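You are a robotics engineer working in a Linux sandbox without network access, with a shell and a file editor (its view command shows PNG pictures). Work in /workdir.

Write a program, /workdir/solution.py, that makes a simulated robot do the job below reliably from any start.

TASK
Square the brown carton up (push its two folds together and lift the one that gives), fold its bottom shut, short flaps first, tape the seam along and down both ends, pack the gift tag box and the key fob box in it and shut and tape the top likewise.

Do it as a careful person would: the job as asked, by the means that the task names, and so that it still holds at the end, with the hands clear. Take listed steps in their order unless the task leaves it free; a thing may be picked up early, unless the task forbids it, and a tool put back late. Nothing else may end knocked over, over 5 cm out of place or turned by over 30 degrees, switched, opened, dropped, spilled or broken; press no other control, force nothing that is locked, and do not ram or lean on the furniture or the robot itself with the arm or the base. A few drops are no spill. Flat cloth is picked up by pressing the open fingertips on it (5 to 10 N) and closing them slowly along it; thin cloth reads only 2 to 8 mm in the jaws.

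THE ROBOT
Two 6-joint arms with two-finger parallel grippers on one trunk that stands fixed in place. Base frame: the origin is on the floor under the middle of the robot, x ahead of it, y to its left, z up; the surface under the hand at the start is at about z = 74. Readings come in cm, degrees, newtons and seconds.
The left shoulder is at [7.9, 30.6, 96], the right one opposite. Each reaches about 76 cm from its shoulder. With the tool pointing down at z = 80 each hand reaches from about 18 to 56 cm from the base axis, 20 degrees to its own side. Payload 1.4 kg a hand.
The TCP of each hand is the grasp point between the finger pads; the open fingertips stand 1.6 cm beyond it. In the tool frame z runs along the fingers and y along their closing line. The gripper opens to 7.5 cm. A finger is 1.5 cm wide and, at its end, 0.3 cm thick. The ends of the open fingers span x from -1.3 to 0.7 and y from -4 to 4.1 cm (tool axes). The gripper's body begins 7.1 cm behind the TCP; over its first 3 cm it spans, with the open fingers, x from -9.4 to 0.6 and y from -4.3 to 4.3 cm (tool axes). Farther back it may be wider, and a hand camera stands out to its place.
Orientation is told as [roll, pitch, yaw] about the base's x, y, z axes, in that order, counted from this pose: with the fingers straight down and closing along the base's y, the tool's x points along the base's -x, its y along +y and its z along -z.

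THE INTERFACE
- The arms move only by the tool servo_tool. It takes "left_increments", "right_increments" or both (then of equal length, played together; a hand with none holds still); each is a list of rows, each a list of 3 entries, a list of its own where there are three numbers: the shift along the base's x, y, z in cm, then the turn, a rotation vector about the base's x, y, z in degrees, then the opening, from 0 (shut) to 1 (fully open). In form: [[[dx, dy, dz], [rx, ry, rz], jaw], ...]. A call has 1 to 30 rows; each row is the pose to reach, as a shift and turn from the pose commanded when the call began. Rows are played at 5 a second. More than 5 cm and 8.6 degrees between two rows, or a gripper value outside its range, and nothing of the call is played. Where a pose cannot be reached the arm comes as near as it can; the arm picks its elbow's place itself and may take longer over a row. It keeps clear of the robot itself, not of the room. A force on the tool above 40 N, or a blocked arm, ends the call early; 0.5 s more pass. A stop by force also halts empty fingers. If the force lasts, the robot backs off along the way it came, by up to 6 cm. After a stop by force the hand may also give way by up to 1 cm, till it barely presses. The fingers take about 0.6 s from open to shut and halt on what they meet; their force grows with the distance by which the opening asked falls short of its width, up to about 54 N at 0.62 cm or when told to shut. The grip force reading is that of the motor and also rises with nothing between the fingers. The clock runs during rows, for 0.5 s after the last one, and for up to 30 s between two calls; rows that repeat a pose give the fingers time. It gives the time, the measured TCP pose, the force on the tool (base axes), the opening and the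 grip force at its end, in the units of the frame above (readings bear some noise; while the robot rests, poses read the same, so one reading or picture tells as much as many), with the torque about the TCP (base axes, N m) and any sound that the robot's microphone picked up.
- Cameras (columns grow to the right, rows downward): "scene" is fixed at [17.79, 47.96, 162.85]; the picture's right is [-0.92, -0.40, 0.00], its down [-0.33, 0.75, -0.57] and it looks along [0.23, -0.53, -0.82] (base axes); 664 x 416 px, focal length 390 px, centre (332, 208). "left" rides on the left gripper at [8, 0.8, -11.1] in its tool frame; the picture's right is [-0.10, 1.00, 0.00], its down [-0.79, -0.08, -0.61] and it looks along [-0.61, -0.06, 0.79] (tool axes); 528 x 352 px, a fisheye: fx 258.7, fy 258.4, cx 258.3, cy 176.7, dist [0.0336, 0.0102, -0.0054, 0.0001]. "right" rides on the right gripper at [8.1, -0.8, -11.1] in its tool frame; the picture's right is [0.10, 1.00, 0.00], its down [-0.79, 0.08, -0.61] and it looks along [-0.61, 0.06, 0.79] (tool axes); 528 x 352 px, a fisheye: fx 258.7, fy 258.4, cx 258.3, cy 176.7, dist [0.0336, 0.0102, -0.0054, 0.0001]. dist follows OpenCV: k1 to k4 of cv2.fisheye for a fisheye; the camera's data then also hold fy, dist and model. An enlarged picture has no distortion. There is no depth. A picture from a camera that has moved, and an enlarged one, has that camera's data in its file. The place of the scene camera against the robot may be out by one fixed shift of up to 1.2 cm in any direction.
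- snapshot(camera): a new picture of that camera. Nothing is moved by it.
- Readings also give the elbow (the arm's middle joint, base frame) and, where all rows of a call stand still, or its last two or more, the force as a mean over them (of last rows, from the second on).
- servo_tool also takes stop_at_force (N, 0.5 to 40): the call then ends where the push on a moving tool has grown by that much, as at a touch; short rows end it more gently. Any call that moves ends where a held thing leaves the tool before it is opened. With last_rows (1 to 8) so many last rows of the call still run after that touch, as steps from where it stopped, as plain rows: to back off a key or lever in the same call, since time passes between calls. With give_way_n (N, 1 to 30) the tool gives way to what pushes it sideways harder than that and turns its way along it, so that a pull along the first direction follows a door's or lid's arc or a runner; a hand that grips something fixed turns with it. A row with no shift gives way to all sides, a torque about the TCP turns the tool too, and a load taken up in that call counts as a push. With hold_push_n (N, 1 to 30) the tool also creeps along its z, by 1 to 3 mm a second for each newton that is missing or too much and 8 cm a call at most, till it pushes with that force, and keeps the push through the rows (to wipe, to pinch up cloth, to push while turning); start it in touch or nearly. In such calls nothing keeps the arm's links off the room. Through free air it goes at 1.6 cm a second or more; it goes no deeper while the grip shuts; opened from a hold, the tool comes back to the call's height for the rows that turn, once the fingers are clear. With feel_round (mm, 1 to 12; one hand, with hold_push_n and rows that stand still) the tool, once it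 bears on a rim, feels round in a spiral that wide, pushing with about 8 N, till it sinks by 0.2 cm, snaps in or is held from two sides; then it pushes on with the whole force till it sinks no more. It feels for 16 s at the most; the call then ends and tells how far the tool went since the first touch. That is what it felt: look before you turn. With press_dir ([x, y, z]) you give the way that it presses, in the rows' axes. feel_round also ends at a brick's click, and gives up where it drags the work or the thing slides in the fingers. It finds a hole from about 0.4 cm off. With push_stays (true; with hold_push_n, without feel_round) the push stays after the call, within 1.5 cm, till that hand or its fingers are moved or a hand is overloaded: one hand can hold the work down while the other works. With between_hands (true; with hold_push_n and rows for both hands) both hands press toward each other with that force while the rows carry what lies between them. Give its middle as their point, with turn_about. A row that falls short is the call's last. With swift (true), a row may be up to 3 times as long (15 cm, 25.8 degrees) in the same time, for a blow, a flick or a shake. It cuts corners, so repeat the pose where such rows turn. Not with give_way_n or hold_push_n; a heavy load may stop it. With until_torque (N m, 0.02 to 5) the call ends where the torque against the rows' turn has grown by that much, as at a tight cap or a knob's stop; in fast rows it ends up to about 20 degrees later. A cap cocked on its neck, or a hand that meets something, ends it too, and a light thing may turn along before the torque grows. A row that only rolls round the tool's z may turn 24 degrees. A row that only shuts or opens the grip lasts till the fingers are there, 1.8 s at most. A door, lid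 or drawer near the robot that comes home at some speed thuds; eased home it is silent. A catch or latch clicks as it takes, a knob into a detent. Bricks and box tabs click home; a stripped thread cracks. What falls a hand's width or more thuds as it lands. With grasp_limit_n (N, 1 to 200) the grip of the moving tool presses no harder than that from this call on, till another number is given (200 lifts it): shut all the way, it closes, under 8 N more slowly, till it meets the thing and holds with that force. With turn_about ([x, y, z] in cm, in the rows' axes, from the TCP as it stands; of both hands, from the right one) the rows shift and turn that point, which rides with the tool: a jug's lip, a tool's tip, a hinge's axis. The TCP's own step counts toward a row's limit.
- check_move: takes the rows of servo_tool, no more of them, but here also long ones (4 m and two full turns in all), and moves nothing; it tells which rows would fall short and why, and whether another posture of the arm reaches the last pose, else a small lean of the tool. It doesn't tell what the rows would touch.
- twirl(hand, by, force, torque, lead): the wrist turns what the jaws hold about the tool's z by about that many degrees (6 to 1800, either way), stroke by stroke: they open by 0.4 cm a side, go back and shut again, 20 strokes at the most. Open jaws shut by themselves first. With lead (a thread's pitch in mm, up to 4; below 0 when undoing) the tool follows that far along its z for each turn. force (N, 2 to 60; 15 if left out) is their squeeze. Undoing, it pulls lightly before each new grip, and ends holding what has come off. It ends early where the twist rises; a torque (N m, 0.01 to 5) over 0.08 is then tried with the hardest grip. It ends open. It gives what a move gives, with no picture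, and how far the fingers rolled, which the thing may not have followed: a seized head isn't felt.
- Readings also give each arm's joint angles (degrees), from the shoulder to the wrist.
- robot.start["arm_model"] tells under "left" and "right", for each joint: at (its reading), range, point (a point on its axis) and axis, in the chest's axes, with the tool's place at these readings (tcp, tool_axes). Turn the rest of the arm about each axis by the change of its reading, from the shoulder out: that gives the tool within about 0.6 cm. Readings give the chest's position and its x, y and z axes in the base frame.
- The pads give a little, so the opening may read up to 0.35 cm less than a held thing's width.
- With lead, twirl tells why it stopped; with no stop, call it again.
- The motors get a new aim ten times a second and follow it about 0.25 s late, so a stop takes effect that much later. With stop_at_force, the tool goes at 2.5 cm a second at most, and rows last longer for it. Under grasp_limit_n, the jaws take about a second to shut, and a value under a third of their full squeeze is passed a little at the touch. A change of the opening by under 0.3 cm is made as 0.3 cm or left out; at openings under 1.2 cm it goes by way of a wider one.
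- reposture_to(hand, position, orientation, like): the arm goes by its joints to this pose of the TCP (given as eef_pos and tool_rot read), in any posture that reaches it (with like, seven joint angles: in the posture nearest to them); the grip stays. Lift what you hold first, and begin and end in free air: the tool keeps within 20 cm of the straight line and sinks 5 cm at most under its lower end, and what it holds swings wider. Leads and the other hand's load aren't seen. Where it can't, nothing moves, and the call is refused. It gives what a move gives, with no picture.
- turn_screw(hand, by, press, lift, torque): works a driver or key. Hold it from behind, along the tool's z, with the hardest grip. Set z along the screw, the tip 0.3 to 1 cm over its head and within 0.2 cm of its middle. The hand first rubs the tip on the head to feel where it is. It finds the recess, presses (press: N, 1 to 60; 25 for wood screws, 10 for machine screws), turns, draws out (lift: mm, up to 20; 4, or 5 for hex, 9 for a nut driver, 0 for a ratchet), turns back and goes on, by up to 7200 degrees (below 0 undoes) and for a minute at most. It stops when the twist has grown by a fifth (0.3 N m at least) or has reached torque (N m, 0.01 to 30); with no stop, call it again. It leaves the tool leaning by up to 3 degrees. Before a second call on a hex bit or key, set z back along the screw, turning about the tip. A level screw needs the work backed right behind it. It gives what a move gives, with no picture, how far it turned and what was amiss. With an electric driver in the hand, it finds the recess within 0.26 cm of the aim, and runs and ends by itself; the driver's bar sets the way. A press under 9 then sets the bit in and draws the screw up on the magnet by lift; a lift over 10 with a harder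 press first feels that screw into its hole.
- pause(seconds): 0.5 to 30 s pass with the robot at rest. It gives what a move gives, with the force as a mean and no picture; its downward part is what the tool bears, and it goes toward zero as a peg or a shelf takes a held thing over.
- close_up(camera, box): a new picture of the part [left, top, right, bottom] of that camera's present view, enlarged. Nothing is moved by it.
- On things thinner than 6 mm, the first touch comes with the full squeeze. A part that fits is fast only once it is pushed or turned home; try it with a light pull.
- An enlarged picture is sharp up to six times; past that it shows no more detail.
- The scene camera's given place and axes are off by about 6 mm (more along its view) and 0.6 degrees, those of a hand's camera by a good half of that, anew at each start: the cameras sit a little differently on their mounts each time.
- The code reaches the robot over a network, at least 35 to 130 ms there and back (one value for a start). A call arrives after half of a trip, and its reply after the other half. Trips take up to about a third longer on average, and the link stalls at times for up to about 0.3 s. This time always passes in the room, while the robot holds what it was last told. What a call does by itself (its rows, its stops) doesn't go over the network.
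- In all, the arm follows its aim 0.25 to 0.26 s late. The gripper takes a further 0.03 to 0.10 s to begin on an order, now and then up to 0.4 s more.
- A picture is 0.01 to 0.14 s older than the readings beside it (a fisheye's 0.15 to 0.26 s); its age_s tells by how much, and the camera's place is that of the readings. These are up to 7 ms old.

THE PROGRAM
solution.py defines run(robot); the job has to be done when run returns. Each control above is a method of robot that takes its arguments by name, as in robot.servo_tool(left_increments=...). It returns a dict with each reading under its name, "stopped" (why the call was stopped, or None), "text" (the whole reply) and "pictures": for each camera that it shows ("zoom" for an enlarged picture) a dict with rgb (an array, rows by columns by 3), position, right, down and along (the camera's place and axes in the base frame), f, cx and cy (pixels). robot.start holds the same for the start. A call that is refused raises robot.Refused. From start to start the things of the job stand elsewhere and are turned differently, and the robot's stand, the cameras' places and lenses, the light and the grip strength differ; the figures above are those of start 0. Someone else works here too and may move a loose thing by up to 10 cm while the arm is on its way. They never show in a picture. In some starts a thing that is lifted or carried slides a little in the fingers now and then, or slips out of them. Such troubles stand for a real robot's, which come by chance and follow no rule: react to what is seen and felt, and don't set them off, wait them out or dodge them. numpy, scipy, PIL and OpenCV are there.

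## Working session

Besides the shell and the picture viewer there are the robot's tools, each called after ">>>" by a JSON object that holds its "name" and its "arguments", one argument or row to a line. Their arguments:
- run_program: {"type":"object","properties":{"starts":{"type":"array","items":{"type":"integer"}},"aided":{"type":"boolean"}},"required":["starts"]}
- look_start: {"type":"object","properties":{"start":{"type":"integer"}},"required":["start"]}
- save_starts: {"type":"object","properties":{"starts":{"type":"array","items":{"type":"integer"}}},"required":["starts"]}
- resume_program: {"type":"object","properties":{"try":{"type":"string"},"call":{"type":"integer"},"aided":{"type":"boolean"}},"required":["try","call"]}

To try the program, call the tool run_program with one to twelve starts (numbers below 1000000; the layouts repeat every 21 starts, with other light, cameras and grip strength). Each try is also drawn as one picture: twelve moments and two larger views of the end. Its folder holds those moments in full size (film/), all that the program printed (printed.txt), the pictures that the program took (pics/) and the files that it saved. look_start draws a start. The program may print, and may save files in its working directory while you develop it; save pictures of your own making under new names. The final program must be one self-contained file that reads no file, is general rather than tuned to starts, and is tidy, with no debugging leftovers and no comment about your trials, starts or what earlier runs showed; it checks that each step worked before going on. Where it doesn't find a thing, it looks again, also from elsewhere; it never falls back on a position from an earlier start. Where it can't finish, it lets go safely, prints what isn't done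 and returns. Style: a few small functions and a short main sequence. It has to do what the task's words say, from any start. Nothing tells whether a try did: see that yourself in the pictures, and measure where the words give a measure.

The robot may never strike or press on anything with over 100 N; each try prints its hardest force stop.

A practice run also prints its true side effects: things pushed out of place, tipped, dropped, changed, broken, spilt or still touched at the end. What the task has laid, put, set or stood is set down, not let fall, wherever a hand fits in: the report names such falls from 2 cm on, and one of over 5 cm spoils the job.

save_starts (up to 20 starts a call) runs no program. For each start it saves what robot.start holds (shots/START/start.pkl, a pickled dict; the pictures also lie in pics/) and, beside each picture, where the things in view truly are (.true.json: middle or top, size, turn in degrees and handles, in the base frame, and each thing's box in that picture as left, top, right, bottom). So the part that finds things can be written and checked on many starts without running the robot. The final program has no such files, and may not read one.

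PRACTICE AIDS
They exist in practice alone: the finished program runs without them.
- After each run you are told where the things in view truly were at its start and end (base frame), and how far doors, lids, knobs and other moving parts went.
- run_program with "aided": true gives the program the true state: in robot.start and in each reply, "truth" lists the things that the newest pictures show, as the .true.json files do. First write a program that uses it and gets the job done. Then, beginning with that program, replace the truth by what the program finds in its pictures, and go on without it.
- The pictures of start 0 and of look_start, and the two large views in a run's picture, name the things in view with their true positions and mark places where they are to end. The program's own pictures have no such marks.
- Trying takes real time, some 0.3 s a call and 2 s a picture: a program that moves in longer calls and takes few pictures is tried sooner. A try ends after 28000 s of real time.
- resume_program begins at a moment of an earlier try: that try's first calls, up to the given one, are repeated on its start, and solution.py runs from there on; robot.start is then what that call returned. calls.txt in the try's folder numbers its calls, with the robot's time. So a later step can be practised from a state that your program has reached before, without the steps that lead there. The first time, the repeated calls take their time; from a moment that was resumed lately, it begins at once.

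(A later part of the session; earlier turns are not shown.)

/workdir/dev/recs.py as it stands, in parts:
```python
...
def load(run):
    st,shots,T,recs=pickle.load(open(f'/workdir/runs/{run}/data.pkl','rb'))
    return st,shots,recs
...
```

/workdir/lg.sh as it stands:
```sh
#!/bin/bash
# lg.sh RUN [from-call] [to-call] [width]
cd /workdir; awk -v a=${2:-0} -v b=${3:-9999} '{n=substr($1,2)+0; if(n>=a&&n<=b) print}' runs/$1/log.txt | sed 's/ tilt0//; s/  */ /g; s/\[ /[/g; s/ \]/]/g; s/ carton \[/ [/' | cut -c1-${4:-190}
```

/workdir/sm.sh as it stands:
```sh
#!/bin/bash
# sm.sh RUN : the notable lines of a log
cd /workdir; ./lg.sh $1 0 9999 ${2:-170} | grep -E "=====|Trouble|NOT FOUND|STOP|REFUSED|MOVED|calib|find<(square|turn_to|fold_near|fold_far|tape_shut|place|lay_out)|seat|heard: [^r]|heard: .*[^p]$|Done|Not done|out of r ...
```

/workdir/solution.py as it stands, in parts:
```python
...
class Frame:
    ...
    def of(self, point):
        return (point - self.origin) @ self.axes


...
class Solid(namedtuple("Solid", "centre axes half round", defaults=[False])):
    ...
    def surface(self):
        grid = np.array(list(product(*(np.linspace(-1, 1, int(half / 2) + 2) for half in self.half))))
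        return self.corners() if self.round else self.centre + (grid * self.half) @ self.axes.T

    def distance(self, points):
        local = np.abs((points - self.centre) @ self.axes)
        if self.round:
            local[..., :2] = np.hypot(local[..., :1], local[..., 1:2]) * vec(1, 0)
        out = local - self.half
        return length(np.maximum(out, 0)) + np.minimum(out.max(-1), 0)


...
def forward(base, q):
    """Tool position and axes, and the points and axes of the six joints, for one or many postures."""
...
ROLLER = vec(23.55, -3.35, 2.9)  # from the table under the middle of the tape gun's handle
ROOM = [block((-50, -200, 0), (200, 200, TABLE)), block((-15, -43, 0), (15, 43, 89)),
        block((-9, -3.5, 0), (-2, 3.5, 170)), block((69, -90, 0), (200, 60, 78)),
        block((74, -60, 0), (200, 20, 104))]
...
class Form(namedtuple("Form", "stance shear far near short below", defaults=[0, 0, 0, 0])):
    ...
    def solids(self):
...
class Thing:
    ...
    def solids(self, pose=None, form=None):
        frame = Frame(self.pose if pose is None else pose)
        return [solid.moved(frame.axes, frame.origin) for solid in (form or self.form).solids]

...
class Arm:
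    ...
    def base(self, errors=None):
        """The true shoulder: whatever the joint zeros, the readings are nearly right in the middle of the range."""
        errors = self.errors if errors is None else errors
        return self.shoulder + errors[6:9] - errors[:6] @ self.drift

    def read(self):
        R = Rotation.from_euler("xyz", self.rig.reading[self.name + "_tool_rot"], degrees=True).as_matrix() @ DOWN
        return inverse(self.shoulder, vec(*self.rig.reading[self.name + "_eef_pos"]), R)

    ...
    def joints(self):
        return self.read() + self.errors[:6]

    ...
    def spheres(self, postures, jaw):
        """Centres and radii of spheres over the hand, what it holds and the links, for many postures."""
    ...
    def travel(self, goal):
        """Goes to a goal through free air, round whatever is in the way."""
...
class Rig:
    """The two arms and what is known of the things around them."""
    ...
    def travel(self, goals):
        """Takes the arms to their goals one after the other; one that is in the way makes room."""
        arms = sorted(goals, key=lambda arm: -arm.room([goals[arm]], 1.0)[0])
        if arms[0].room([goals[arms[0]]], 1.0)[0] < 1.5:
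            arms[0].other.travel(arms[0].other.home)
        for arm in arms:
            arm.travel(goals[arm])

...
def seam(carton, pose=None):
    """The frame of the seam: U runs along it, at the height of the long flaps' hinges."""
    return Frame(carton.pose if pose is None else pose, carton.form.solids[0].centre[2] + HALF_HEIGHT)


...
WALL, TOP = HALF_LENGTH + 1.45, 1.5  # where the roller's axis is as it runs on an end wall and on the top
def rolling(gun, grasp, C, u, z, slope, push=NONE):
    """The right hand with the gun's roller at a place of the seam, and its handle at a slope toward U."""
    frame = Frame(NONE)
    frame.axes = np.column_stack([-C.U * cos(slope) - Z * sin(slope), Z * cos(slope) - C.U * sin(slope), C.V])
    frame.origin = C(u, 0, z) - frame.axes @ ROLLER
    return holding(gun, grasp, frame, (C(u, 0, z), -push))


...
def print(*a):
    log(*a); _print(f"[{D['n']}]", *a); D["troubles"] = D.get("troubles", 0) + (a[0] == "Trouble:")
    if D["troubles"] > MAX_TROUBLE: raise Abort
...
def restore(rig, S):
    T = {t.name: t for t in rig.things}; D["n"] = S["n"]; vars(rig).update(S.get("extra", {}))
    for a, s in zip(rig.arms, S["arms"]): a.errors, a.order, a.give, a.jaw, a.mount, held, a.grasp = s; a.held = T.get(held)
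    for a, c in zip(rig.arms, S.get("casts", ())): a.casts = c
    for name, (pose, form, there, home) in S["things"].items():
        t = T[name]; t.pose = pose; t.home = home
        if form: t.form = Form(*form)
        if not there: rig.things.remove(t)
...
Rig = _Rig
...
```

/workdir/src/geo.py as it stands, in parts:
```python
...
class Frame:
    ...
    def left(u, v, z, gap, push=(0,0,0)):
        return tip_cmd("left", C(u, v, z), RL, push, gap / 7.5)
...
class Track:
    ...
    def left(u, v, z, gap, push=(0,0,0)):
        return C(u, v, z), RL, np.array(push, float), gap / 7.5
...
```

```bash
cd /workdir; for s in 48 57; do echo == $s; ls runs/128_start$s; tail -20 runs/128_start$s/printed.txt; tail -5 runs/128_start$s/calls.txt | cut -c1-250; tail -25 runs/128_start$s/log.txt | cut -c1-220; done; free -m; df -h /workdir /tmp | cat
```

```text
== 48
calls.txt
film
film.png
log.txt
pics
printed.txt
solution.py
[53] Trouble: the key fob box may have been moved
292 500.6 s servo_tool
293 502.6 s servo_tool
294 503.7 s pause
295 503.7 s snapshot
296 505.9 s servo_tool
[217 369s]   tumble l miss[-0.1 -0.3 -0.1] r miss[-0.1 -0.2 -0.2] [ 41.6  -1.  -91.9] z87.3 tilt5 th92 
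[218 372s]   tumble l miss[ 0.1 -0.2 -0.1] r miss[-0.1  0.1 -0. ] [ 41.8  -0.9 -92.2] z86.6 tilt0 th92 
[219 373s]   tumble l miss[-0.  -0.1 -0.2] r miss[ 0.   0.1 -0.2] [ 41.8  -0.9 -92.2] z86.6 tilt0 th92 
[225 380s] find<turn_to #21 224/0.73 d0.6 st89,-3,-1,-7 carton [42.  -1.3 87.4] err [ 0.2 -0.4 -0.4] z86.6 tilt0 th92 
[231 387s] confirm<fold_short_flaps #22 286/0.76 d0.4 st89,-1,-1,-4 carton [42.2 -1.  87.8] err [ 0.5 -0.1  0. ] z86.6 tilt0 th92 
[232 394s]   fold_short_flaps l miss[-0.1 -0.   0.4] r miss[-0.1 -0.1  0.5] [ 42.   -1.2 -91.9] z86.6 tilt0 th92 RB167 LB167
[234 398s]   fold_short_flaps l miss[-0.2  0.1 -0.5] r miss[-0.1 -0.2 -0.5] [ 42.   -1.2 -91.8] z86.6 tilt0 th92 RB106 LB108
[235 402s]   fold_short_flaps l miss[-0.  -0.  -0.4] [ 42.   -1.2 -91.8] z86.6 tilt0 th92 RB106 LB96
[242 411s]   crease l miss[ 0.  -0.   0.3] [ 41.6  -0.9 -92.4] z86.8 tilt1 th92 RB110 BB30 LB96
[245 420s]   drag_by_flap l miss[-0.3  0.1  0.4] [ 50.3 -18.2 -83.2] z86.7 tilt1 th87 RB95 BB29 LB95
[246 423s]   crease l miss[ 0.1 -0.2  1.3] [ 51.1 -18.8 -83.7] z87.4 tilt4 th87 RB95 BB80 LB95
[248 431s]   crease l miss[ 0.2 -0.1  0.2] [ 51.1 -18.8 -82.7] z86.7 tilt0 th88 RB95 BB44 LB95
[256 440s] find<fold_far_flap #23 249/0.79 d0.2 st88,43,-1,98 carton [ 51.4 -19.4  97.4] err [ 0.3 -0.5  0.2] z86.6 tilt0 th88 RB95 BB44 LB95
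[262 447s] confirm<take_flap #24 175/0.61 d0.1 st87,38,2,98 carton [ 51.5 -19.2  98.2] err [ 0.4 -0.4  0.9] z86.6 tilt0 th88 RB95 BB44 LB95
[265 453s]   drag_by_flap l miss[-0.1 -0.1  0.2] [ 50.8 -18.8 -82.2] z86.6 tilt0 th88 RB95 BB44 LB95
[266 455s]   crease l miss[ 0.9 -0.3  1.6] [ 52.  -18.8 -81.6] z87.7 tilt6 th92 FB20 RB95 BB44 LB95
[267 458s]   crease l miss[ 0.3 -0.2  0.9] [ 51.2 -18.9 -82.3] z87.1 tilt3 th90 FB80 RB95 BB44 LB95
[269 465s]   crease l miss[ 0.2 -0.   0. ] [ 51.1 -18.8 -83.2] z86.7 tilt0 th88 FB44 RB95 BB44 LB95
[270 470s]   drag_by_flap l miss[ 0.1 -0.1  0.1] [ 44.4  -2.1 -17.6] z86.8 tilt1 th87 FB44 RB95 BB44 LB95
[278 478s] find<fold_near_flap #25 289/0.87 d0.2 st88,58,45,98 carton [ 45.   -2.2 161.2] err [ 0.3 -0.2 -0.5] z86.6 tilt0 th87 FB44 RB95 BB45 LB95
[278 478s] ===== taping the bottom
[284 484s] confirm<shut_flaps #26 222/0.82 d0.4 st88,59,46,98 carton [ 45.3  -2.  161. ] err [ 0.6 -0.  -0.7] z86.6 tilt0 th87 FB44 RB95 BB45 LB95
[285 491s]   shut_flaps l miss[-0.5  0.  -0.2] [ 44.6  -1.8 -18.5] z86.6 tilt0 th87 FB90 RB95 BB90 LB95
[288 493s] find<shut_flaps #27 119/0.83 d0.2 st88,90,92,98 carton [ 45.1  -2.  160.9] err [ 0.4 -0.2 -0.6] z86.6 tilt0 th87 FB90 RB95 BB90 LB95
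[291 498s] confirm<take #28 91/0.88 d0.6  gun [  46.9  -47.  -101.2] err [-0.2 -0.9 -0.2] 
== 57
calls.txt
film
film.png
log.txt
pics
printed.txt
solution.py
[284] Trouble: stopped in row 27 (left hand): the force on the tool passed its limit at 40 N (the readings are from after the stop); the commanded pose is now the measured one
[305] Trouble: the tape gun may have been moved
312 550.6 s pause
313 550.7 s snapshot
314 555.0 s servo_tool
315 556.1 s pause
316 556.1 s snapshot
[235 417s]   crease l miss[0.2 0.1 0. ] [ 51.5 -19.  -82.3] z86.7 tilt0 th88 RB96 BB44 LB96
[243 426s] find<fold_far_flap #20 271/0.90 d0.3 st88,44,-1,98 carton [ 51.5 -19.2  98. ] err [ 0.1 -0.2  0.4] z86.6 tilt0 th88 RB96 BB44 LB96
[249 432s] confirm<take_flap #21 191/0.68 d0.2 st87,39,0,98 carton [ 51.7 -19.1  98.4] err [ 0.2 -0.1  0.7] z86.6 tilt0 th88 RB96 BB44 LB96
[252 439s]   drag_by_flap l miss[0.1 0.  0.3] [ 51.3 -19.  -81.8] z86.7 tilt0 th87 RB96 BB44 LB96
[253 441s]   crease l miss[ 1.  -0.1  1.6] [ 52.5 -18.9 -80.9] z87.6 tilt5 th91 FB19 RB96 BB44 LB96
[254 444s]   crease l miss[ 0.4 -0.1  0.9] [ 51.7 -19.2 -81.3] z87.2 tilt3 th89 FB78 RB96 BB44 LB96
[256 452s]   crease l miss[0.1 0.  0.1] [ 51.3 -19.1 -82.4] z86.7 tilt0 th87 FB43 RB96 BB44 LB96
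[257 456s]   drag_by_flap l miss[0.1 0.  0.1] [ 44.7  -2.2 -16.9] z86.8 tilt1 th87 FB43 RB95 BB44 LB96
[265 465s] find<fold_near_flap #22 275/0.85 d0.2 st88,59,45,98 carton [ 45.2  -2.  161.6] err [ 0.2  0.1 -0.7] z86.7 tilt0 th87 FB43 RB95 BB44 LB96
[265 465s] ===== taping the bottom
[271 471s] confirm<shut_flaps #23 209/0.81 d0.3 st88,60,46,98 carton [ 45.5  -2.  161.6] err [ 0.5  0.2 -0.8] z86.7 tilt0 th87 FB43 RB95 BB44 LB96
[272 478s]   shut_flaps l miss[-0.6  0.2 -0.4] [ 44.9  -2.  -17.5] z86.6 tilt0 th87 FB90 RB95 BB90 LB96
[275 480s] find<shut_flaps #24 112/0.80 d0.1 st88,90,92,98 carton [ 45.2  -1.9 161.6] err [ 0.3  0.1 -0.9] z86.6 tilt0 th87 FB90 RB95 BB90 LB96
[278 485s] confirm<take #25 92/0.87 d0.8  gun [  46.6  -47.2 -101. ] err [-0.4 -0.8  0. ] 
[284 502s] STOP travel<fetch_gun stopped in row 27 (left hand): the force on the tool passed its limit at 40 N (the readings are from after the stop); the commanded pose is now the measured one
[284 502s] travel<fetch_gun heard: thud
[284 502s] Trouble: stopped in row 27 (left hand): the force on the tool passed its limit at 40 N (the readings are from after the stop); the commanded pose is now the measured one
[291 510s] find<tape_shut #26 18/0.60 d14.1  gun [ 54.9 -20.7 -44.5] err [-16.8   8.1  25.5] 
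[294 516s] NOT FOUND find<tape_shut #27 0/0.00 d0.0  gun [ 54.9 -20.7 -44.5] err [-16.8   8.1  25.5] 
[297 522s] NOT FOUND find<tape_shut #28 14/0.11 d0.0  gun [ 54.9 -20.7 -44.5] err [-16.8   8.1  25.5] 
[300 528s] NOT FOUND find<tape_shut #29 23/0.25 d0.0  gun [ 54.9 -20.7 -44.5] err [-16.8   8.1  25.5] 
[305 538s] NOT FOUND confirm<take #30 9/0.09 d0.0  gun [ 54.9 -20.7 -44.5] err [-16.8   8.1  25.5] 
[305 538s] Trouble: the tape gun may have been moved
[310 544s] NOT FOUND find<relocate #31 7/0.09 d0.0  gun [ 54.9 -20.7 -44.5] err [-16.8   8.1  25.5] 
[313 551s] NOT FOUND find<relocate #32 16/0.23 d0.0  gun [ 54.9 -20.7 -44.5] err [-16.8   8.1  25.5] 
               total        used        free      shared  buff/cache   available
Mem:            3984         390        3412          13         414        3594
Swap:              0           0           0
Filesystem      Size  Used Avail Use% Mounted on
/dev/vda        252G  6.6G   75G   9% /
/dev/vda        252G  6.6G   75G   9% /
```

```bash
cd /workdir; dmesg 2>/dev/null | tail -30; for s in 48 49 50 51 52 53 54 56 57 58 59 60; do echo $s $(stat -c '%y' runs/128_start$s/solution.py | cut -c12-19) $(stat -c '%y' runs/128_start$s/log.txt | cut -c12-19) $(stat -c '%y' runs/128_start$s/film.png | cut -c12-19); done; ps aux --sort=-rss | head -8 | cut -c1-200; nproc; cat /sys/fs/cgroup/memory.max /sys/fs/cgroup/memory.events 2>/dev/null
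```

```text
48 02:39:29 02:49:05 00:00:00
49 02:40:24 02:59:41 00:00:00
50 02:39:30 03:00:26 00:00:00
51 02:39:57 02:59:49 00:00:00
52 02:39:57 03:01:51 00:00:00
53 02:39:30 02:59:50 00:00:00
54 02:39:57 03:06:27 00:00:00
56 02:40:28 03:00:06 00:00:00
57 02:39:30 02:50:13 00:00:00
58 02:40:28 03:00:13 00:00:00
59 02:40:26 03:00:10 00:00:00
60 02:39:55 02:59:42 00:00:00
USER       PID %CPU %MEM    VSZ   RSS TTY      STAT START   TIME COMMAND
root         1  0.3  0.3  67232 15220 ?        S<Ll Dec25   3:35 /process_api --firecracker-init --addr 0.0.0.0:2024 --max-ws-buffer-size 32768 --block-local-connections --log-vsock-port 5002 --contro
agent    21220  0.0  0.1   7112  4216 ?        R    03:07   0:00 ps aux --sort=-rss
agent      446  0.0  0.0   6284  3780 ?        Ss   Dec25   0:02 bash /dev/fd/3
agent    21107  0.0  0.0   6284  3516 ?        S    03:07   0:00 bash /dev/fd/3
agent    21222  0.0  0.0   7696  3344 ?        S    03:07   0:00 cut -c1-200
agent    21221  0.0  0.0   7696  3228 ?        S    03:07   0:00 head -8
2
```

View /workdir/runs/128_start57/film.png

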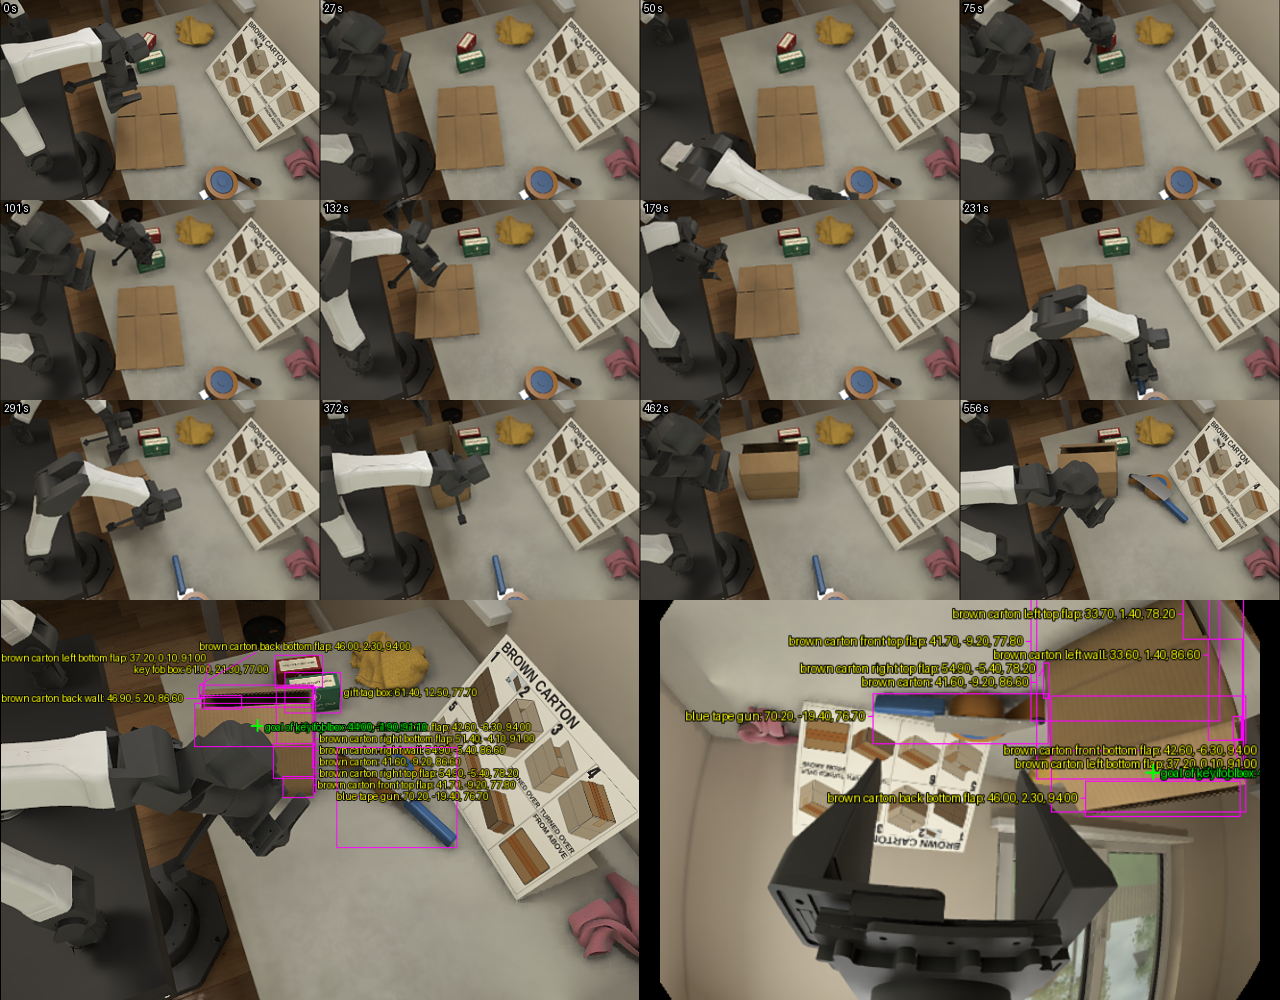

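```bash
cd /workdir; ./lg.sh 127_start33 275 300 220; echo; sed -n 278,290p runs/128_start57/calls.txt; ls runs/128_start57/pics | tail -30 | tr '\n' ' '; ls runs/128_start57/film; echo; ./lg.sh 128_start54 280 295 220;  ./lg.sh 128_start54 545 760 250 | grep -v "heard"
```

```text
[275 497s] shut_flaps l miss[-0.7 0.1 -0.4] [44.9 -1.7 -18.] z86.6 th87 FB90 RB96 BB90 LB95
[278 499s] find<shut_flaps #25 115/0.83 d0.5 st88,90,92,98 [44.8 -1.6 162.2] err [-0.1 0. 0.2] z86.6 th87 FB90 RB96 BB90 LB95
[281 504s] confirm<take #26 87/0.88 d0.4 gun [46.9 -46.3 -102.1] err [-0.1 -0.6 0.9] 
[287 522s] STOP travel<fetch_gun stopped in row 28 (right hand): the held thing left the tool; the commanded pose is now the measured one
[287 522s] travel<fetch_gun heard: thud
[287 522s] Trouble: stopped in row 28 (right hand): the held thing left the tool; the commanded pose is now the measured one
[294 531s] NOT FOUND find<tape_shut #27 0/0.00 d0.0 gun [61.6 -4.4 -0.1] err [-9.3 23.9 83.9] 
[297 536s] NOT FOUND find<tape_shut #28 34/0.28 d0.0 gun [61.6 -4.4 -0.1] err [-9.3 23.9 83.9] 
[300 540s] find<tape_shut #29 17/0.74 d21.1 gun [53.1 -23.7 -21.1] err [-17.8 4.6 62.9] 

278 484.7 s snapshot
279 487.4 s servo_tool
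280 489.2 s servo_tool
281 490.3 s pause
282 490.4 s snapshot
283 492.6 s servo_tool
284 501.8 s servo_tool
285 502.6 s reposture_to
286 504.4 s servo_tool
287 505.3 s reposture_to
288 506.9 s servo_tool
289 509.0 s servo_tool
290 510.1 s pause
303_left.json 303_left.png 306_right.json 306_right.png 310_left.json 310_left.png 312_right.json 312_right.png 316_right.json 316_right.png 319_right.json 319_right.png 324_right.json 324_right.png 333_right.json 333_right.png 337_right.json 337_right.png 340_right.json 340_right.png 343_right.json 343_right.png 348_right.json 348_right.png 354_right.json 354_right.png 357_right.json 357_right.png 360_right.json 360_right.png 00_0s.png
01_27s.png
02_50s.png
03_75s.png
04_101s.png
05_132s.png
06_179s.png
07_231s.png
08_291s.png
09_372s.png
10_462s.png
11_556s.png

[287 500s] seat 0.83 (array([9.3, 2. , 2.5]), array([-0. , 0.2, 2.5]))
[287 500s] Trouble: the tape gun has slid in the fingers
[295 523s] find<tape_shut #27 71/0.75 d0.1 gun [46.9 -45.7 -101.9] err [0.1 -0.6 0.1] 
[552 1011s] seat 0.97 (array([9.6, 1.8, 2.7]), array([0.3, 0. , 2.6]))
[553 1015s] roller [-11.5 -0. -4.4] push [5.4 -0. -0.3] axis [-0.6 -0.] slope 88 slack 26 [45.2 -2.4 159.9] z79.2 th
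[554 1018s] roller [-11.5 0. -0.3] push [5.5 0.9 0.6] axis [-0.6 -0.] slope 88 slack 26 [45.2 -2.4 159.9] z79.2 th
[556 1026s] roller [-12. 2.1 -1.5] push [1.8 -0.2 -1.1] axis [2.6 4.] slope 86 slack 22 [45.2 -2.4 159.9] z79.2 th
[556 1026s] Trouble: the roller hasn't come over the far edge
[564 1043s] find<tape_shut #59 67/0.71 d0.3 gun [46.6 -45.9 -99.7] err [0.1 -0.6 0.3] 
[570 1050s] find<tape_shut #60 195/0.77 d0.1 st91,57,51,98 [45.1 -2.7 160.1] err [-0. -0.3 0.2] z79.2 th89 FB90 FT52 RT95 BB90 BT53 LB90 LT88
[576 1058s] confirm<shut_flaps #61 217/0.88 d0.4 st91,53,53,98 [44.8 -2.7 159.4] err [-0.4 -0.2 -0.5] z79.2 th89 FB90 FT52 RT95 BB90 BT53 LB90 LT88
[577 1065s] shut_flaps l miss[-1.1 0.3 -0.5] [45.2 -2.4 160.] z79.2 th89 FB90 FT90 RT95 BB90 BT90 LB90 LT90
[580 1067s] find<shut_flaps #62 158/0.97 d0.1 st91,88,87,98 [45.1 -2.7 159.8] err [-0.1 -0.2 -0.2] z79.2 th89 FB90 FT90 RT95 BB90 BT90 LB90 LT90
[583 1071s] confirm<take #63 106/0.93 d0.1 gun [46.5 -45.8 -99.5] err [0. -0.5 0.5] 
[591 1087s] seat 0.97 (array([9.4, 1.7, 2.4]), array([0.1, -0. , 2.3]))
[592 1092s] roller [-11.5 0.1 -4.4] push [5.4 0. -0.6] axis [-0.4 -0.1] slope 89 slack 24 [45.2 -2.4 160.] z79.2 th
[593 1095s] roller [-11.4 0.1 -0.6] push [5.5 1.2 1.] axis [-0.5 0.2] slope 89 slack 24 [45.2 -2.4 160.] z79.2 th
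[595 1102s] roller [-11.9 2. -1.6] push [2. 0.3 -0.8] axis [3.1 3.7] slope 86 slack 27 [45.2 -2.4 160.] z79.2 th
[595 1102s] Trouble: the roller hasn't come over the far edge
[603 1119s] find<tape_shut #64 72/0.77 d0.1 gun [46.4 -45.7 -98.2] err [0. -0.5 0.8] 
[609 1125s] find<tape_shut #65 260/0.93 d0.1 st91,89,88,98 [45. -2.8 160.5] err [-0.1 -0.3 0.1] z79.2 th89 FB90 FT90 RT95 BB90 BT90 LB90 LT90
[615 1131s] confirm<shut_flaps #66 244/0.94 d0.3 st91,86,86,97 [44.7 -2.7 160.3] err [-0.4 -0.2 -0.1] z79.2 th89 FB90 FT90 RT95 BB90 BT90 LB90 LT90
[616 1138s] shut_flaps l miss[-2. 0.8 -0.5] [45.1 -2.5 160.3] z79.2 th89 FB90 FT90 RT95 BB90 BT90 LB90 LT90
[619 1141s] find<shut_flaps #67 163/0.96 d0.2 st91,88,86,97 [44.9 -2.7 160.2] err [-0.2 -0.2 -0.1] z79.2 th89 FB90 FT90 RT95 BB90 BT90 LB90 LT90
[622 1145s] confirm<take #68 106/0.93 d0.1 gun [46.4 -45.7 -98.2] err [-0. -0.5 0.8] 
[630 1161s] seat 0.97 (array([9.7, 1.8, 2.6]), array([0.4, -0. , 2.5]))
[631 1166s] roller [-11.5 0.2 -4.4] push [5.5 -0.1 -0.4] axis [-0.2 0.] slope 88 slack 26 [45.1 -2.5 160.3] z79.2 th
[632 1168s] roller [-11.5 -0. -0.5] push [5.7 1.2 1.2] axis [-0.4 0.1] slope 88 slack 26 [45.1 -2.5 160.3] z79.2 th
[634 1176s] roller [-12. 2.1 -1.6] push [1.9 0. -1.] axis [2.9 3.9] slope 86 slack 22 [45.1 -2.5 160.3] z79.2 th
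[634 1176s] Trouble: the roller hasn't come over the far edge
[642 1193s] find<tape_shut #69 72/0.77 d0.2 gun [46.3 -45.9 -96.9] err [0. -0.5 0.1] 
[648 1199s] find<tape_shut #70 262/0.92 d0.3 st91,90,88,98 [45.2 -2.7 159.9] err [-0. -0.3 -0.] z79.2 th89 FB90 FT90 RB91 RT95 BB90 BT90 LB90 LT90
[654 1206s] confirm<shut_flaps #71 244/0.97 d0.4 st91,86,86,97 [44.8 -2.6 159.7] err [-0.4 -0.2 -0.3] z79.2 th89 FB90 FT90 RB91 RT95 BB90 BT90 LB90 LT90
[655 1213s] shut_flaps l miss[-2.1 0.8 -0.4] [45.2 -2.4 160.] z79.2 th89 FB90 FT90 RB91 RT95 BB90 BT90 LB90 LT90
[658 1215s] find<shut_flaps #72 167/0.95 d0.2 st91,88,86,97 [45. -2.6 159.4] err [-0.2 -0.3 -0.5] z79.2 th89 FB90 FT90 RB91 RT95 BB90 BT90 LB90 LT90
[661 1220s] confirm<take #73 106/0.93 d0.1 gun [46.3 -45.8 -96.8] err [-0. -0.4 0.2] 
[669 1236s] seat 0.98 (array([9.8, 1.8, 2.5]), array([0.4, -0. , 2.4]))
[670 1240s] roller [-11.5 -0.1 -4.3] push [5.5 0.6 -0.3] axis [-0.4 -0.3] slope 88 slack 26 [45.2 -2.4 160.] z79.2 th
[671 1243s] roller [-11.4 0.1 -0.5] push [5.5 0.6 0.7] axis [-0.5 0.2] slope 89 slack 26 [45.2 -2.4 160.] z79.2 th
[673 1250s] roller [-12. 2.1 -1.9] push [1.9 0.5 -0.4] axis [2.6 3.9] slope 86 slack 23 [45.2 -2.4 160.] z79.2 th
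[673 1250s] Trouble: the roller hasn't come over the far edge
[681 1267s] find<tape_shut #74 66/0.72 d0.3 gun [46.2 -46.1 -95.3] err [0.1 -0.5 0.7] 
[687 1273s] find<tape_shut #75 258/0.91 d0.2 st91,90,88,98 [45.2 -2.5 159.6] err [-0. -0.3 0.] z79.2 th89 FB90 FT90 RB91 RT95 BB90 BT90 LB90 LT90
[693 1280s] confirm<shut_flaps #76 240/0.96 d0.3 st91,86,86,97 [44.9 -2.5 159.2] err [-0.3 -0.2 -0.3] z79.2 th89 FB90 FT90 RB91 RT95 BB90 BT90 LB90 LT90
[694 1287s] shut_flaps l miss[-1.9 0.6 -0.5] [45.3 -2.1 158.9] z79.2 th89 FB90 FT90 RB91 RT95 BB90 BT90 LB90 LT90
[697 1289s] find<shut_flaps #77 169/0.94 d0.2 st91,88,86,97 [45.1 -2.4 158.5] err [-0.2 -0.3 -0.4] z79.2 th89 FB90 FT90 RB91 RT95 BB90 BT90 LB90 LT90
[700 1294s] confirm<take #78 107/0.94 d0.1 gun [46.2 -46. -95.4] err [0.1 -0.4 0.6] 
[708 1309s] seat 0.98 (array([9.6, 1.7, 2.5]), array([0.2, -0. , 2.4]))
[709 1314s] roller [-11.5 0.1 -4.4] push [5.4 -0.4 -0.5] axis [-0.4 0.1] slope 89 slack 27 [45.3 -2.1 158.9] z79.2 th
[710 1316s] roller [-11.5 0.1 -0.4] push [5.4 0.1 0.4] axis [-0.4 0.3] slope 89 slack 27 [45.3 -2.1 159.] z79.2 th
[712 1324s] roller [-10.4 0.2 1.3] push [0.2 0. -6.1] axis [0.2 0.3] slope 87 slack 24 [45.3 -2.1 158.9] z79.2 th
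[713 1326s] roller [-9.3 0.1 1.3] push [0.9 0.3 -5.6] axis [0.9 -0.1] slope 85 slack 39 [45.3 -2.1 158.9] z79.2 th
[714 1331s] run_tape l miss[0.1 0.1 -0.1] [45.3 -2.1 158.9] z79.2 th89 FB90 FT90 RB91 RT95 BB90 BT90 LB90 LT90
[718 1348s] roller [10. 0.7 1.] push [-0.4 -0.6 -6.6] axis [1.1 0.7] slope 44 slack 33 [45.3 -2.1 158.8] z79.2 th
[720 1355s] run_tape l miss[-0.4 0.5 -0.6] [45.3 -2.1 158.8] z79.2 th89 FB90 FT90 RB91 RT95 BB90 BT90 LB90 LT90
[721 1361s] roller [13.3 -0.3 -1.7] push [-1.4 -1.2 -1.6] axis [-0.1 -0.7] slope 44 slack 31 [45.3 -2.1 158.8] z79.2 th
[722 1363s] roller [12.4 -0.3 -1.4] push [-7.5 -0.5 -1.] axis [0. -0.7] slope 44 slack 30 [45.3 -2.1 158.8] z79.2 th
[723 1365s] roller [12.4 -0.7 -3.7] push [-8. -0.9 -1.8] axis [0.2 -1.6] slope 44 slack 27 [45.3 -2.1 158.8] z79.2 th
[724 1366s] roller [12.4 -0.8 -4.6] push [-7.8 -0.6 -1.6] axis [0.1 -1.6] slope 44 slack 26 [45.3 -2.1 158.8] z79.2 th
[725 1369s] roller [14.9 -0.2 -4.9] push [0.6 1. 0.5] axis [-0.3 -0.6] slope 44 slack 27 [45.3 -2.1 158.8] z79.2 th
[726 1372s] run_tape l miss[-0.1 0.2 -0.4] [45.3 -2.1 158.9] z79.2 th89 FB90 FT90 RB91 RT95 BB90 BT90 LB90 LT90
[728 1379s] roller [20.5 -0.2 3.9] push [0.1 1.1 1.3] axis [-0.2 -0.1] slope 75 slack 34 [45.3 -2.1 158.9] z79.2 th
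[735 1395s] find<tape_shut #79 65/0.71 d1.0 gun [46.1 -47. -94.5] err [0.1 -0.6 0.5] 
[741 1402s] find<tape_shut #80 315/0.82 d0.2 st92,87,88,97 [45. -2.2 158.5] err [-0.3 -0.1 -0.4] z79.2 th89 FB90 FT90 RT95 BB90 BT90 LB90 LT90
[746 1413s] confirm<take #81 83/0.99 d0.3 gun [46.3 -47.2 -94.7] err [0.3 -0.8 0.3] 
[754 1430s] relocate<tidy_up #82 80/1.00 d0.3 gun [42.3 -59.3 8.1] err [0.7 -0.3 0.1] 
[756 1435s] Done.
```

```bash
cd /workdir; for s in 51 52 50 59; do echo == $s; ./sm.sh 128_start$s 200 | grep -v "find<"; done; grep -l "thud" runs/1[0-2]*/log.txt | while read f; do echo $f; grep -n "thud" $f | cut -c1-160; done
```

```text
== 51
[0 0s] ===== finding the things
[34 41s] calib 0.91 L[0.1 1.2 0.2 0.2 -0.2 1.7 -0. -0.1 -0.2] R[-1.9 0.1 -1. -0.4 -0.2 -1.4 0. 0.1 -0.1] [50.7 -18.9 -79.3] err [-0.1 -0.4 -1.1] z74.6 th2 
[43 52s] ===== making room
[128 187s] calib 0.76 L[0.2 0.8 -0. 0.9 -0.2 1.1 0. 0.1 0.] R[-0.1 0.3 0.5 -2. -0.1 -0.3 -0. -0.1 0.] [39.9 -8.4 -77.2] err [-0.1 -0.1 -0.3] z74.6 th2 
[144 222s] ===== squaring the carton up
[192 314s] ===== folding the bottom shut
[261 446s] ===== taping the bottom
[282 483s] seat 0.95 (array([9.5, 1.4, 2.8]), array([0.1, -0.2, 2.6]))
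[301 552s] run_tape<tape_shut heard: snap
[314 576s] ===== packing the boxes
[396 713s] MOVED gift tag box [43.1 20.9 180.] [42.6 29. 180.] take<pack
[397 718s] Trouble: the gift tag box isn't in the fingers
[470 844s] ===== folding the top shut
[490 885s] MOVED gift tag box [42.6 -7.8 180.] [50.7 -25.6 185.] drag_by_flap<fold_far_flap
[490 885s] MOVED key fob box [41.9 -0.7 179.] [49.4 -18.6 184.] drag_by_flap<fold_far_flap
[515 934s] MOVED gift tag box [52.5 -26.1 185.] [51.3 -4.9 249.] drag_by_flap<fold_near_flap
[515 934s] MOVED key fob box [50.9 -19.2 184.] [44.4 -3.3 248.] drag_by_flap<fold_near_flap
[523 943s] ===== taping the top
[544 979s] seat 0.96 (array([9.3, 1.4, 2.9]), array([-0. , -0.3, 2.9]))
[561 1038s] run_tape<tape_shut heard: snap, rip
[564 1049s] run_tape<tape_shut heard: snap
[592 1106s] Done.
== 52
[0 0s] ===== finding the things
[34 47s] calib 0.90 L[0.4 1.9 -1. 3.5 -0.5 3.4 -0. 0.5 -0.1] R[-0.6 0.1 -0.7 2.3 0.1 3.5 0. -0.5 0.1] [50.9 -11.9 -46.5] err [0.2 -0.6 -1.3] z74.6 th2 
[43 59s] ===== making room
[128 204s] calib 0.73 L[0.3 0.1 1.2 3. -0.2 2.1 -0. 0.7 -0.] R[-0.8 -0.1 0.1 1.5 -0.3 1.6 0. -0.7 -0.8] [39.5 -7.3 -45.] err [0.1 -0. -0.] z74.6 th2 
[144 238s] ===== squaring the carton up
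[193 337s] ===== folding the bottom shut
[210 376s] Trouble: the left arm can't reach [49. 1. 103.]
[288 511s] ===== taping the bottom
[309 550s] seat 0.95 (array([8.8, 0.9, 1.2]), array([-0.6, -0.6, 1.]))
[328 621s] run_tape<tape_shut heard: snap
[341 646s] ===== packing the boxes
[376 708s] NOT FOUND confirm<tumble #34 115/0.44 d0.0 on90,91,89,95 [44.2 -2. 181.6] err [0.2 -0. 1.] z85.4 tilt3 th87 FB90 BB90 LB95
[376 708s] Trouble: the brown carton may have been moved
[437 813s] MOVED gift tag box [43.1 20.4 0.] [36.8 23.5 -1.] take<pack
[438 818s] Trouble: the gift tag box isn't in the fingers
[511 950s] ===== folding the top shut
[531 994s] MOVED gift tag box [42.8 -8.9 1.] [50.5 -26.5 5.] drag_by_flap<fold_far_flap
[531 994s] MOVED key fob box [42. -1.8 177.] [49.2 -19.5 182.] drag_by_flap<fold_far_flap
[556 1048s] MOVED gift tag box [52.3 -26.5 5.] [51.4 -4.1 72.] drag_by_flap<fold_near_flap
[556 1048s] MOVED key fob box [50.6 -19.5 181.] [44.3 -2.9 248.] drag_by_flap<fold_near_flap
[564 1057s] ===== taping the top
[585 1096s] seat 0.96 (array([8.9, 0.7, 1.2]), array([-0.5, -0.7, 1.]))
[605 1168s] run_tape<tape_shut heard: snap
[633 1227s] Done.
== 50
[0 0s] ===== finding the things
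[25 26s] calib 0.82 L[-0. -0.1 -0. 0.9 -2. 0.6 -0. 0. -0.] R[-0.1 -0.1 -0.5 3.7 -2.1 -1.6 0. -0. -0.2] [53.7 -40.2 -106.] err [0.1 0.8 1.2] z74.6 th2 
[37 42s] ===== making room
[72 111s] Trouble: the gift tag box may have been moved
[83 128s] MOVED gift tag box [51.4 11.5 1.] [58.6 13.7 1.] take<relocate
[84 132s] MOVED gift tag box [58.6 13.7 1.] [59.3 12.3 9.] grip<take
[84 132s] Trouble: the gift tag box isn't in the fingers
[161 267s] calib 0.80 L[-0. 0.7 -0.2 0.5 -1.2 1.5 -0. 0.2 -0.2] R[-0.3 0.2 -0.2 3.3 -1.4 -0.9 0. -0.2 -0.3] [39.6 -9. -106.8] err [-0.2 0.2 -0.1] z74.6 th2 
[177 302s] ===== squaring the carton up
[225 395s] ===== folding the bottom shut
[294 530s] ===== taping the bottom
[315 568s] seat 0.96 (array([9.4, 1.5, 2.7]), array([0. , -0.2, 2.5]))
[335 637s] run_tape<tape_shut heard: snap
[348 661s] ===== packing the boxes
[472 882s] ===== folding the top shut
[492 924s] MOVED gift tag box [42.8 -8.1 0.] [51. -25.8 5.] drag_by_flap<fold_far_flap
[492 924s] MOVED key fob box [41.9 -1.2 -1.] [49.5 -19.1 4.] drag_by_flap<fold_far_flap
[517 974s] MOVED gift tag box [52.8 -26.4 6.] [51.3 -5.2 69.] drag_by_flap<fold_near_flap
[517 974s] MOVED key fob box [51. -19.7 4.] [44.6 -3.9 67.] drag_by_flap<fold_near_flap
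[525 984s] ===== taping the top
[546 1018s] seat 0.98 (array([9.3, 1.5, 2.5]), array([-0. , -0.2, 2.4]))
[566 1089s] run_tape<tape_shut heard: snap
[594 1147s] Done.
== 59
[0 0s] ===== finding the things
[34 40s] calib 0.96 L[1.4 1.3 0.7 -1.5 2.5 5.7 -0. -0.2 -0.] R[-1.6 -0. -0.2 -2.8 -0.4 -1.4 0. 0.2 0.1] [49. -13.4 -85.8] err [0.4 -0.2 -1.3] z74.6 th2 
[49 62s] ===== making room
[57 78s] MOVED key fob box [55.2 25.8 -60.] [62.3 23. -60.] take<relocate
[58 83s] Trouble: the key fob box isn't in the fingers
[148 224s] calib 0.80 L[1.1 1. 0.2 -0.7 2.9 4.8 0. 0. 0.1] R[-0.2 0.3 -0.5 -2.8 -0.4 -0.5 -0. -0. 0.] [39.9 -8.1 -83.6] err [-0.2 -0.2 -0.7] z74.6 th2 
[164 255s] ===== squaring the carton up
[212 346s] ===== folding the bottom shut
[281 480s] ===== taping the bottom
[302 518s] seat 0.94 (array([9.5, 1.7, 2.7]), array([0.1, -0.1, 2.6]))
[321 585s] run_tape<tape_shut heard: snap
[334 609s] ===== packing the boxes
[461 830s] ===== folding the top shut
[481 872s] MOVED gift tag box [42.6 -8. 1.] [51. -25.9 6.] drag_by_flap<fold_far_flap
[481 872s] MOVED key fob box [42.1 -0.9 -2.] [49.9 -18.9 3.] drag_by_flap<fold_far_flap
[506 921s] MOVED gift tag box [52.8 -26.3 6.] [51.9 -4.3 72.] drag_by_flap<fold_near_flap
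[511 928s] MOVED key fob box [50.5 -19.5 3.] [45.1 -2.5 66.] look<look
[514 930s] ===== taping the top
[535 965s] seat 0.95 (array([9.4, 1.6, 2.6]), array([0.1, -0.2, 2.5]))
[555 1035s] run_tape<tape_shut heard: snap
[583 1089s] Done.
runs/103_start27/log.txt
58:[255 458s] travel<run_tape heard: thud
runs/127_start33/log.txt
61:[287 522s] travel<fetch_gun heard: thud
runs/128_start57/log.txt
60:[284 502s] travel<fetch_gun heard: thud
```

```bash
cd /workdir; ./lg.sh 103_start27 245 262 200; cat > tmp/path.py <<'P'
import sys,pickle,numpy as np
exec(open('solution.py').read())
run,call=sys.argv[1],int(sys.argv[2])
S=pickle.load(open(f'runs/{run}/states.pkl','rb')); start,shots,seen,recs=pickle.load(open(f'runs/{run}/data.pkl','rb'))
class Rb:
    Refused=Exception
Rb.start=start
rig=Rig.__mro__[1](Rb); a=pickle.loads(S[call-2]); restore(rig,a)
rd=[s[2] for s in shots if s[2]['n']<=call-1][-1]; rig.reading={**rd,'pictures':start['pictures']}
r=rig.right; gun=rig.gun; C=seam(rig.carton)
def play(orders,step,turn,**k):
    qs=np.array([q for q,_ in orders[r]])+r.errors[:6]+r.give
    for i,q in enumerate(qs):
        p,R=forward(r.base(),q)[:2]; G=R@r.grasp[1].T; o=p-G@r.grasp[0]
        pts=np.vstack([s.surface() for s in gun.form.solids])@G.T+o
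        dc=min(s.distance(pts).min() for s in rig.carton.solids())
        lp,ls=rig.left.spheres(rig.left.joints()[None],rig.left.jaw)
        print(i+1,'tcp',p,'roller',C.of(o+G@ROLLER),'carton %.1f'%dc,'left %.1f'%(cdist(pts,lp[0])-ls).min(),'room %.1f'%min(s.distance(pts).min() for s in ROOM),'down in gun',-G[2]*10, 'q',q)
rig.play=play
r.travel(rolling(gun,r.grasp,C,-WALL-2.5,-4.4,87))
P
python3 tmp/path.py 127_start33 287
```

```text
[245 439s] shut_flaps l miss[-0.5 0.3 -0.4] [45. -1.6 -18.7] z86.6 th87 FB90 RB96 BB90 LB96
[248 440s] find<shut_flaps #23 124/0.87 d0.0 st88,90,91,99 [45.1 -1.6 161.1] err [0.1 0. -0.2] z86.6 th87 FB90 RB96 BB90 LB96
[251 445s] confirm<take #24 93/0.89 d0.3 gun [46.8 -46.6 -101.7] err [-0.1 -0.6 0.3] 
[255 458s] STOP travel<run_tape stopped in row 7 (right hand): the held thing left the tool; the commanded pose is now the measured one
[255 458s] travel<run_tape heard: thud
[255 458s] Trouble: stopped in row 7 (right hand): the held thing left the tool; the commanded pose is now the measured one
[260 465s] find<tape_shut #25 50/0.83 d12.6 gun [38.3 -37.4 -101.9] err [3.8 -0. -15.9] 
[285] 1 tcp [ 42.4 -47.3  82.8] roller [-10.9  64.9  -6.3] carton 27.2 left 36.0 room 6.4 down in gun [-0.8  1.4 -9.9] q [-15.1  44.8  80.1  62.9   8.2 -93.6]
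[285] 2 tcp [ 40.3 -45.1  84.3] roller [-8.9 63.3 -3.9] carton 25.6 left 33.5 room 7.8 down in gun [-1.1  2.1 -9.7] q [-12.   41.2  83.8  66.7   9.8 -91.6]
[285] 3 tcp [ 38.1 -43.1  86. ] roller [-7.  61.9 -1.4] carton 24.4 left 31.3 room 9.3 down in gun [-1.4  2.7 -9.5] q [ -8.9  37.6  87.5  70.6  11.5 -89.6]
[285] 4 tcp [ 35.7 -41.3  87.7] roller [-5.1 60.7  1.2] carton 23.4 left 29.5 room 10.6 down in gun [-1.8  3.3 -9.3] q [ -5.7  33.8  91.3  74.5  13.1 -87.6]
[285] 5 tcp [ 36.9 -40.5  88.2] roller [-4.4 59.7  1.2] carton 22.3 left 28.3 room 11.4 down in gun [-1.6  2.6 -9.5] q [ -5.1  33.   89.8  73.5  11.  -84.1]
[285] 6 tcp [ 38.8 -39.7  88.7] roller [-4.1 58.6  0.5] carton 21.0 left 27.1 room 12.3 down in gun [-1.2  1.7 -9.8] q [ -5.   32.7  87.1  71.4   8.1 -80.2]
[285] 7 tcp [ 40.8 -38.9  89.4] roller [-4.1 57.2 -0.3] carton 19.8 left 25.8 room 13.2 down in gun [-0.6  0.8 -9.9] q [ -4.9  32.4  84.4  69.3   5.1 -76.2]
[285] 8 tcp [ 42.9 -38.1  90.3] roller [-4.2 55.5 -1.2] carton 18.4 left 24.5 room 13.6 down in gun [  0.1   0.1 -10. ] q [ -4.8  32.1  81.7  67.2   2.  -72.2]
[285] 9 tcp [ 45.  -37.1  91.4] roller [-4.6 53.5 -2.1] carton 16.8 left 23.4 room 12.6 down in gun [ 1.  -0.6 -9.9] q [ -4.6  31.8  78.9  65.   -1.1 -68. ]
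[285] 10 tcp [ 47.1 -36.2  92.7] roller [-5.3 51.3 -2.8] carton 15.6 left 22.6 room 11.8 down in gun [ 1.9 -1.2 -9.7] q [ -4.5  31.5  76.   62.7  -4.3 -63.8]
[285] 11 tcp [ 49.2 -35.1  94.4] roller [-6.2 48.7 -3.4] carton 15.3 left 22.1 room 11.2 down in gun [ 2.9 -1.6 -9.4] q [ -4.4  31.2  73.1  60.4  -7.6 -59.5]
[285] 12 tcp [ 51.3 -34.   96.3] roller [-7.4 45.9 -3.7] carton 15.9 left 22.1 room 10.8 down in gun [ 4.  -1.9 -9. ] q [ -4.3  30.9  70.1  58.1 -10.9 -55.1]
[285] 13 tcp [ 53.2 -32.8  98.6] roller [-8.8 42.8 -3.7] carton 17.4 left 22.4 room 10.9 down in gun [ 5.  -2.1 -8.4] q [ -4.2  30.6  67.   55.6 -14.4 -50.5]
[285] 14 tcp [ 55.  -31.5 101.2] roller [-10.2  39.5  -3.2] carton 18.7 left 23.0 room 11.5 down in gun [ 6.  -2.1 -7.7] q [ -4.   30.3  63.8  53.2 -17.9 -45.9]
[285] 15 tcp [ 56.5 -30.3 104. ] roller [-11.7  36.1  -2.3] carton 17.8 left 23.7 room 12.5 down in gun [ 6.9 -2.  -6.9] q [ -3.9  30.   60.7  50.7 -21.3 -41.3]
[285] 16 tcp [ 57.7 -29.  106.9] roller [-13.   32.8  -0.9] carton 17.9 left 22.5 room 13.5 down in gun [ 7.7 -1.8 -6.1] q [ -3.8  29.6  57.7  48.4 -24.7 -36.8]
[285] 17 tcp [ 58.6 -27.8 110. ] roller [-14.1  29.6   0.8] carton 17.5 left 21.8 room 12.2 down in gun [ 8.4 -1.6 -5.2] q [ -3.7  29.3  54.7  46.  -28.1 -32.4]
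[285] 18 tcp [ 59.1 -26.6 113.1] roller [-15.   26.6   2.9] carton 16.6 left 21.4 room 11.4 down in gun [ 8.9 -1.3 -4.4] q [ -3.5  29.   51.7  43.7 -31.4 -28.1]
[285] 19 tcp [ 59.3 -25.4 116.3] roller [-15.6  23.7   5.3] carton 14.7 left 20.7 room 11.1 down in gun [ 9.3 -1.  -3.5] q [ -3.4  28.7  48.8  41.4 -34.6 -23.7]
[285] 20 tcp [ 59.2 -24.2 119.5] roller [-15.8  21.    7.9] carton 13.6 left 19.6 room 11.4 down in gun [ 9.6 -0.8 -2.6] q [ -3.3  28.4  45.9  39.1 -37.9 -19.5]
[285] 21 tcp [ 58.8 -23.  122.7] roller [-15.7  18.5  10.7] carton 13.5 left 17.7 room 12.2 down in gun [ 9.8 -0.5 -1.8] q [ -3.2  28.1  43.   36.8 -41.1 -15.2]
[285] 22 tcp [ 59.8 -21.  122.1] roller [-16.4  15.6  10. ] carton 11.9 left 16.5 room 10.4 down in gun [ 9.9 -0.4 -1.4] q [ -1.8  29.6  44.6  31.1 -44.3 -13.4]
[285] 23 tcp [ 61.  -18.5 120.1] roller [-17.2  12.6   7.9] carton 9.8 left 16.0 room 7.7 down in gun [ 9.9 -0.4 -1.1] q [ -0.   31.8  47.9  24.1 -47.4 -12.7]
[285] 24 tcp [ 61.9 -16.  117.8] roller [-17.5   9.7   5.6] carton 8.1 left 15.6 room 5.6 down in gun [10.  -0.4 -0.8] q [  1.8  34.1  51.2  17.1 -50.6 -11.9]
[285] 25 tcp [ 62.3 -13.5 115.5] roller [-17.4   7.    3.2] carton 5.9 left 15.0 room 4.0 down in gun [10.  -0.4 -0.6] q [  3.6  36.3  54.5  10.1 -53.7 -11.1]
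[285] 26 tcp [ 62.4 -11.  113. ] roller [-16.9   4.4   0.7] carton 4.3 left 14.1 room 3.5 down in gun [10.  -0.4 -0.4] q [  5.4  38.5  57.8   3.2 -56.9 -10.4]
[285] 27 tcp [ 62.   -8.6 110.5] roller [-16.1   2.1  -1.8] carton 3.5 left 12.9 room 3.6 down in gun [10.  -0.5 -0.2] q [  7.2  40.6  61.1  -3.7 -59.9  -9.6]
[285] 28 tcp [ 61.4  -6.4 108. ] roller [-15.   -0.   -4.4] carton 2.3 left 11.4 room 4.0 down in gun [10.  -0.5  0. ] q [  8.9  42.8  64.3 -10.4 -63.   -8.9]
```

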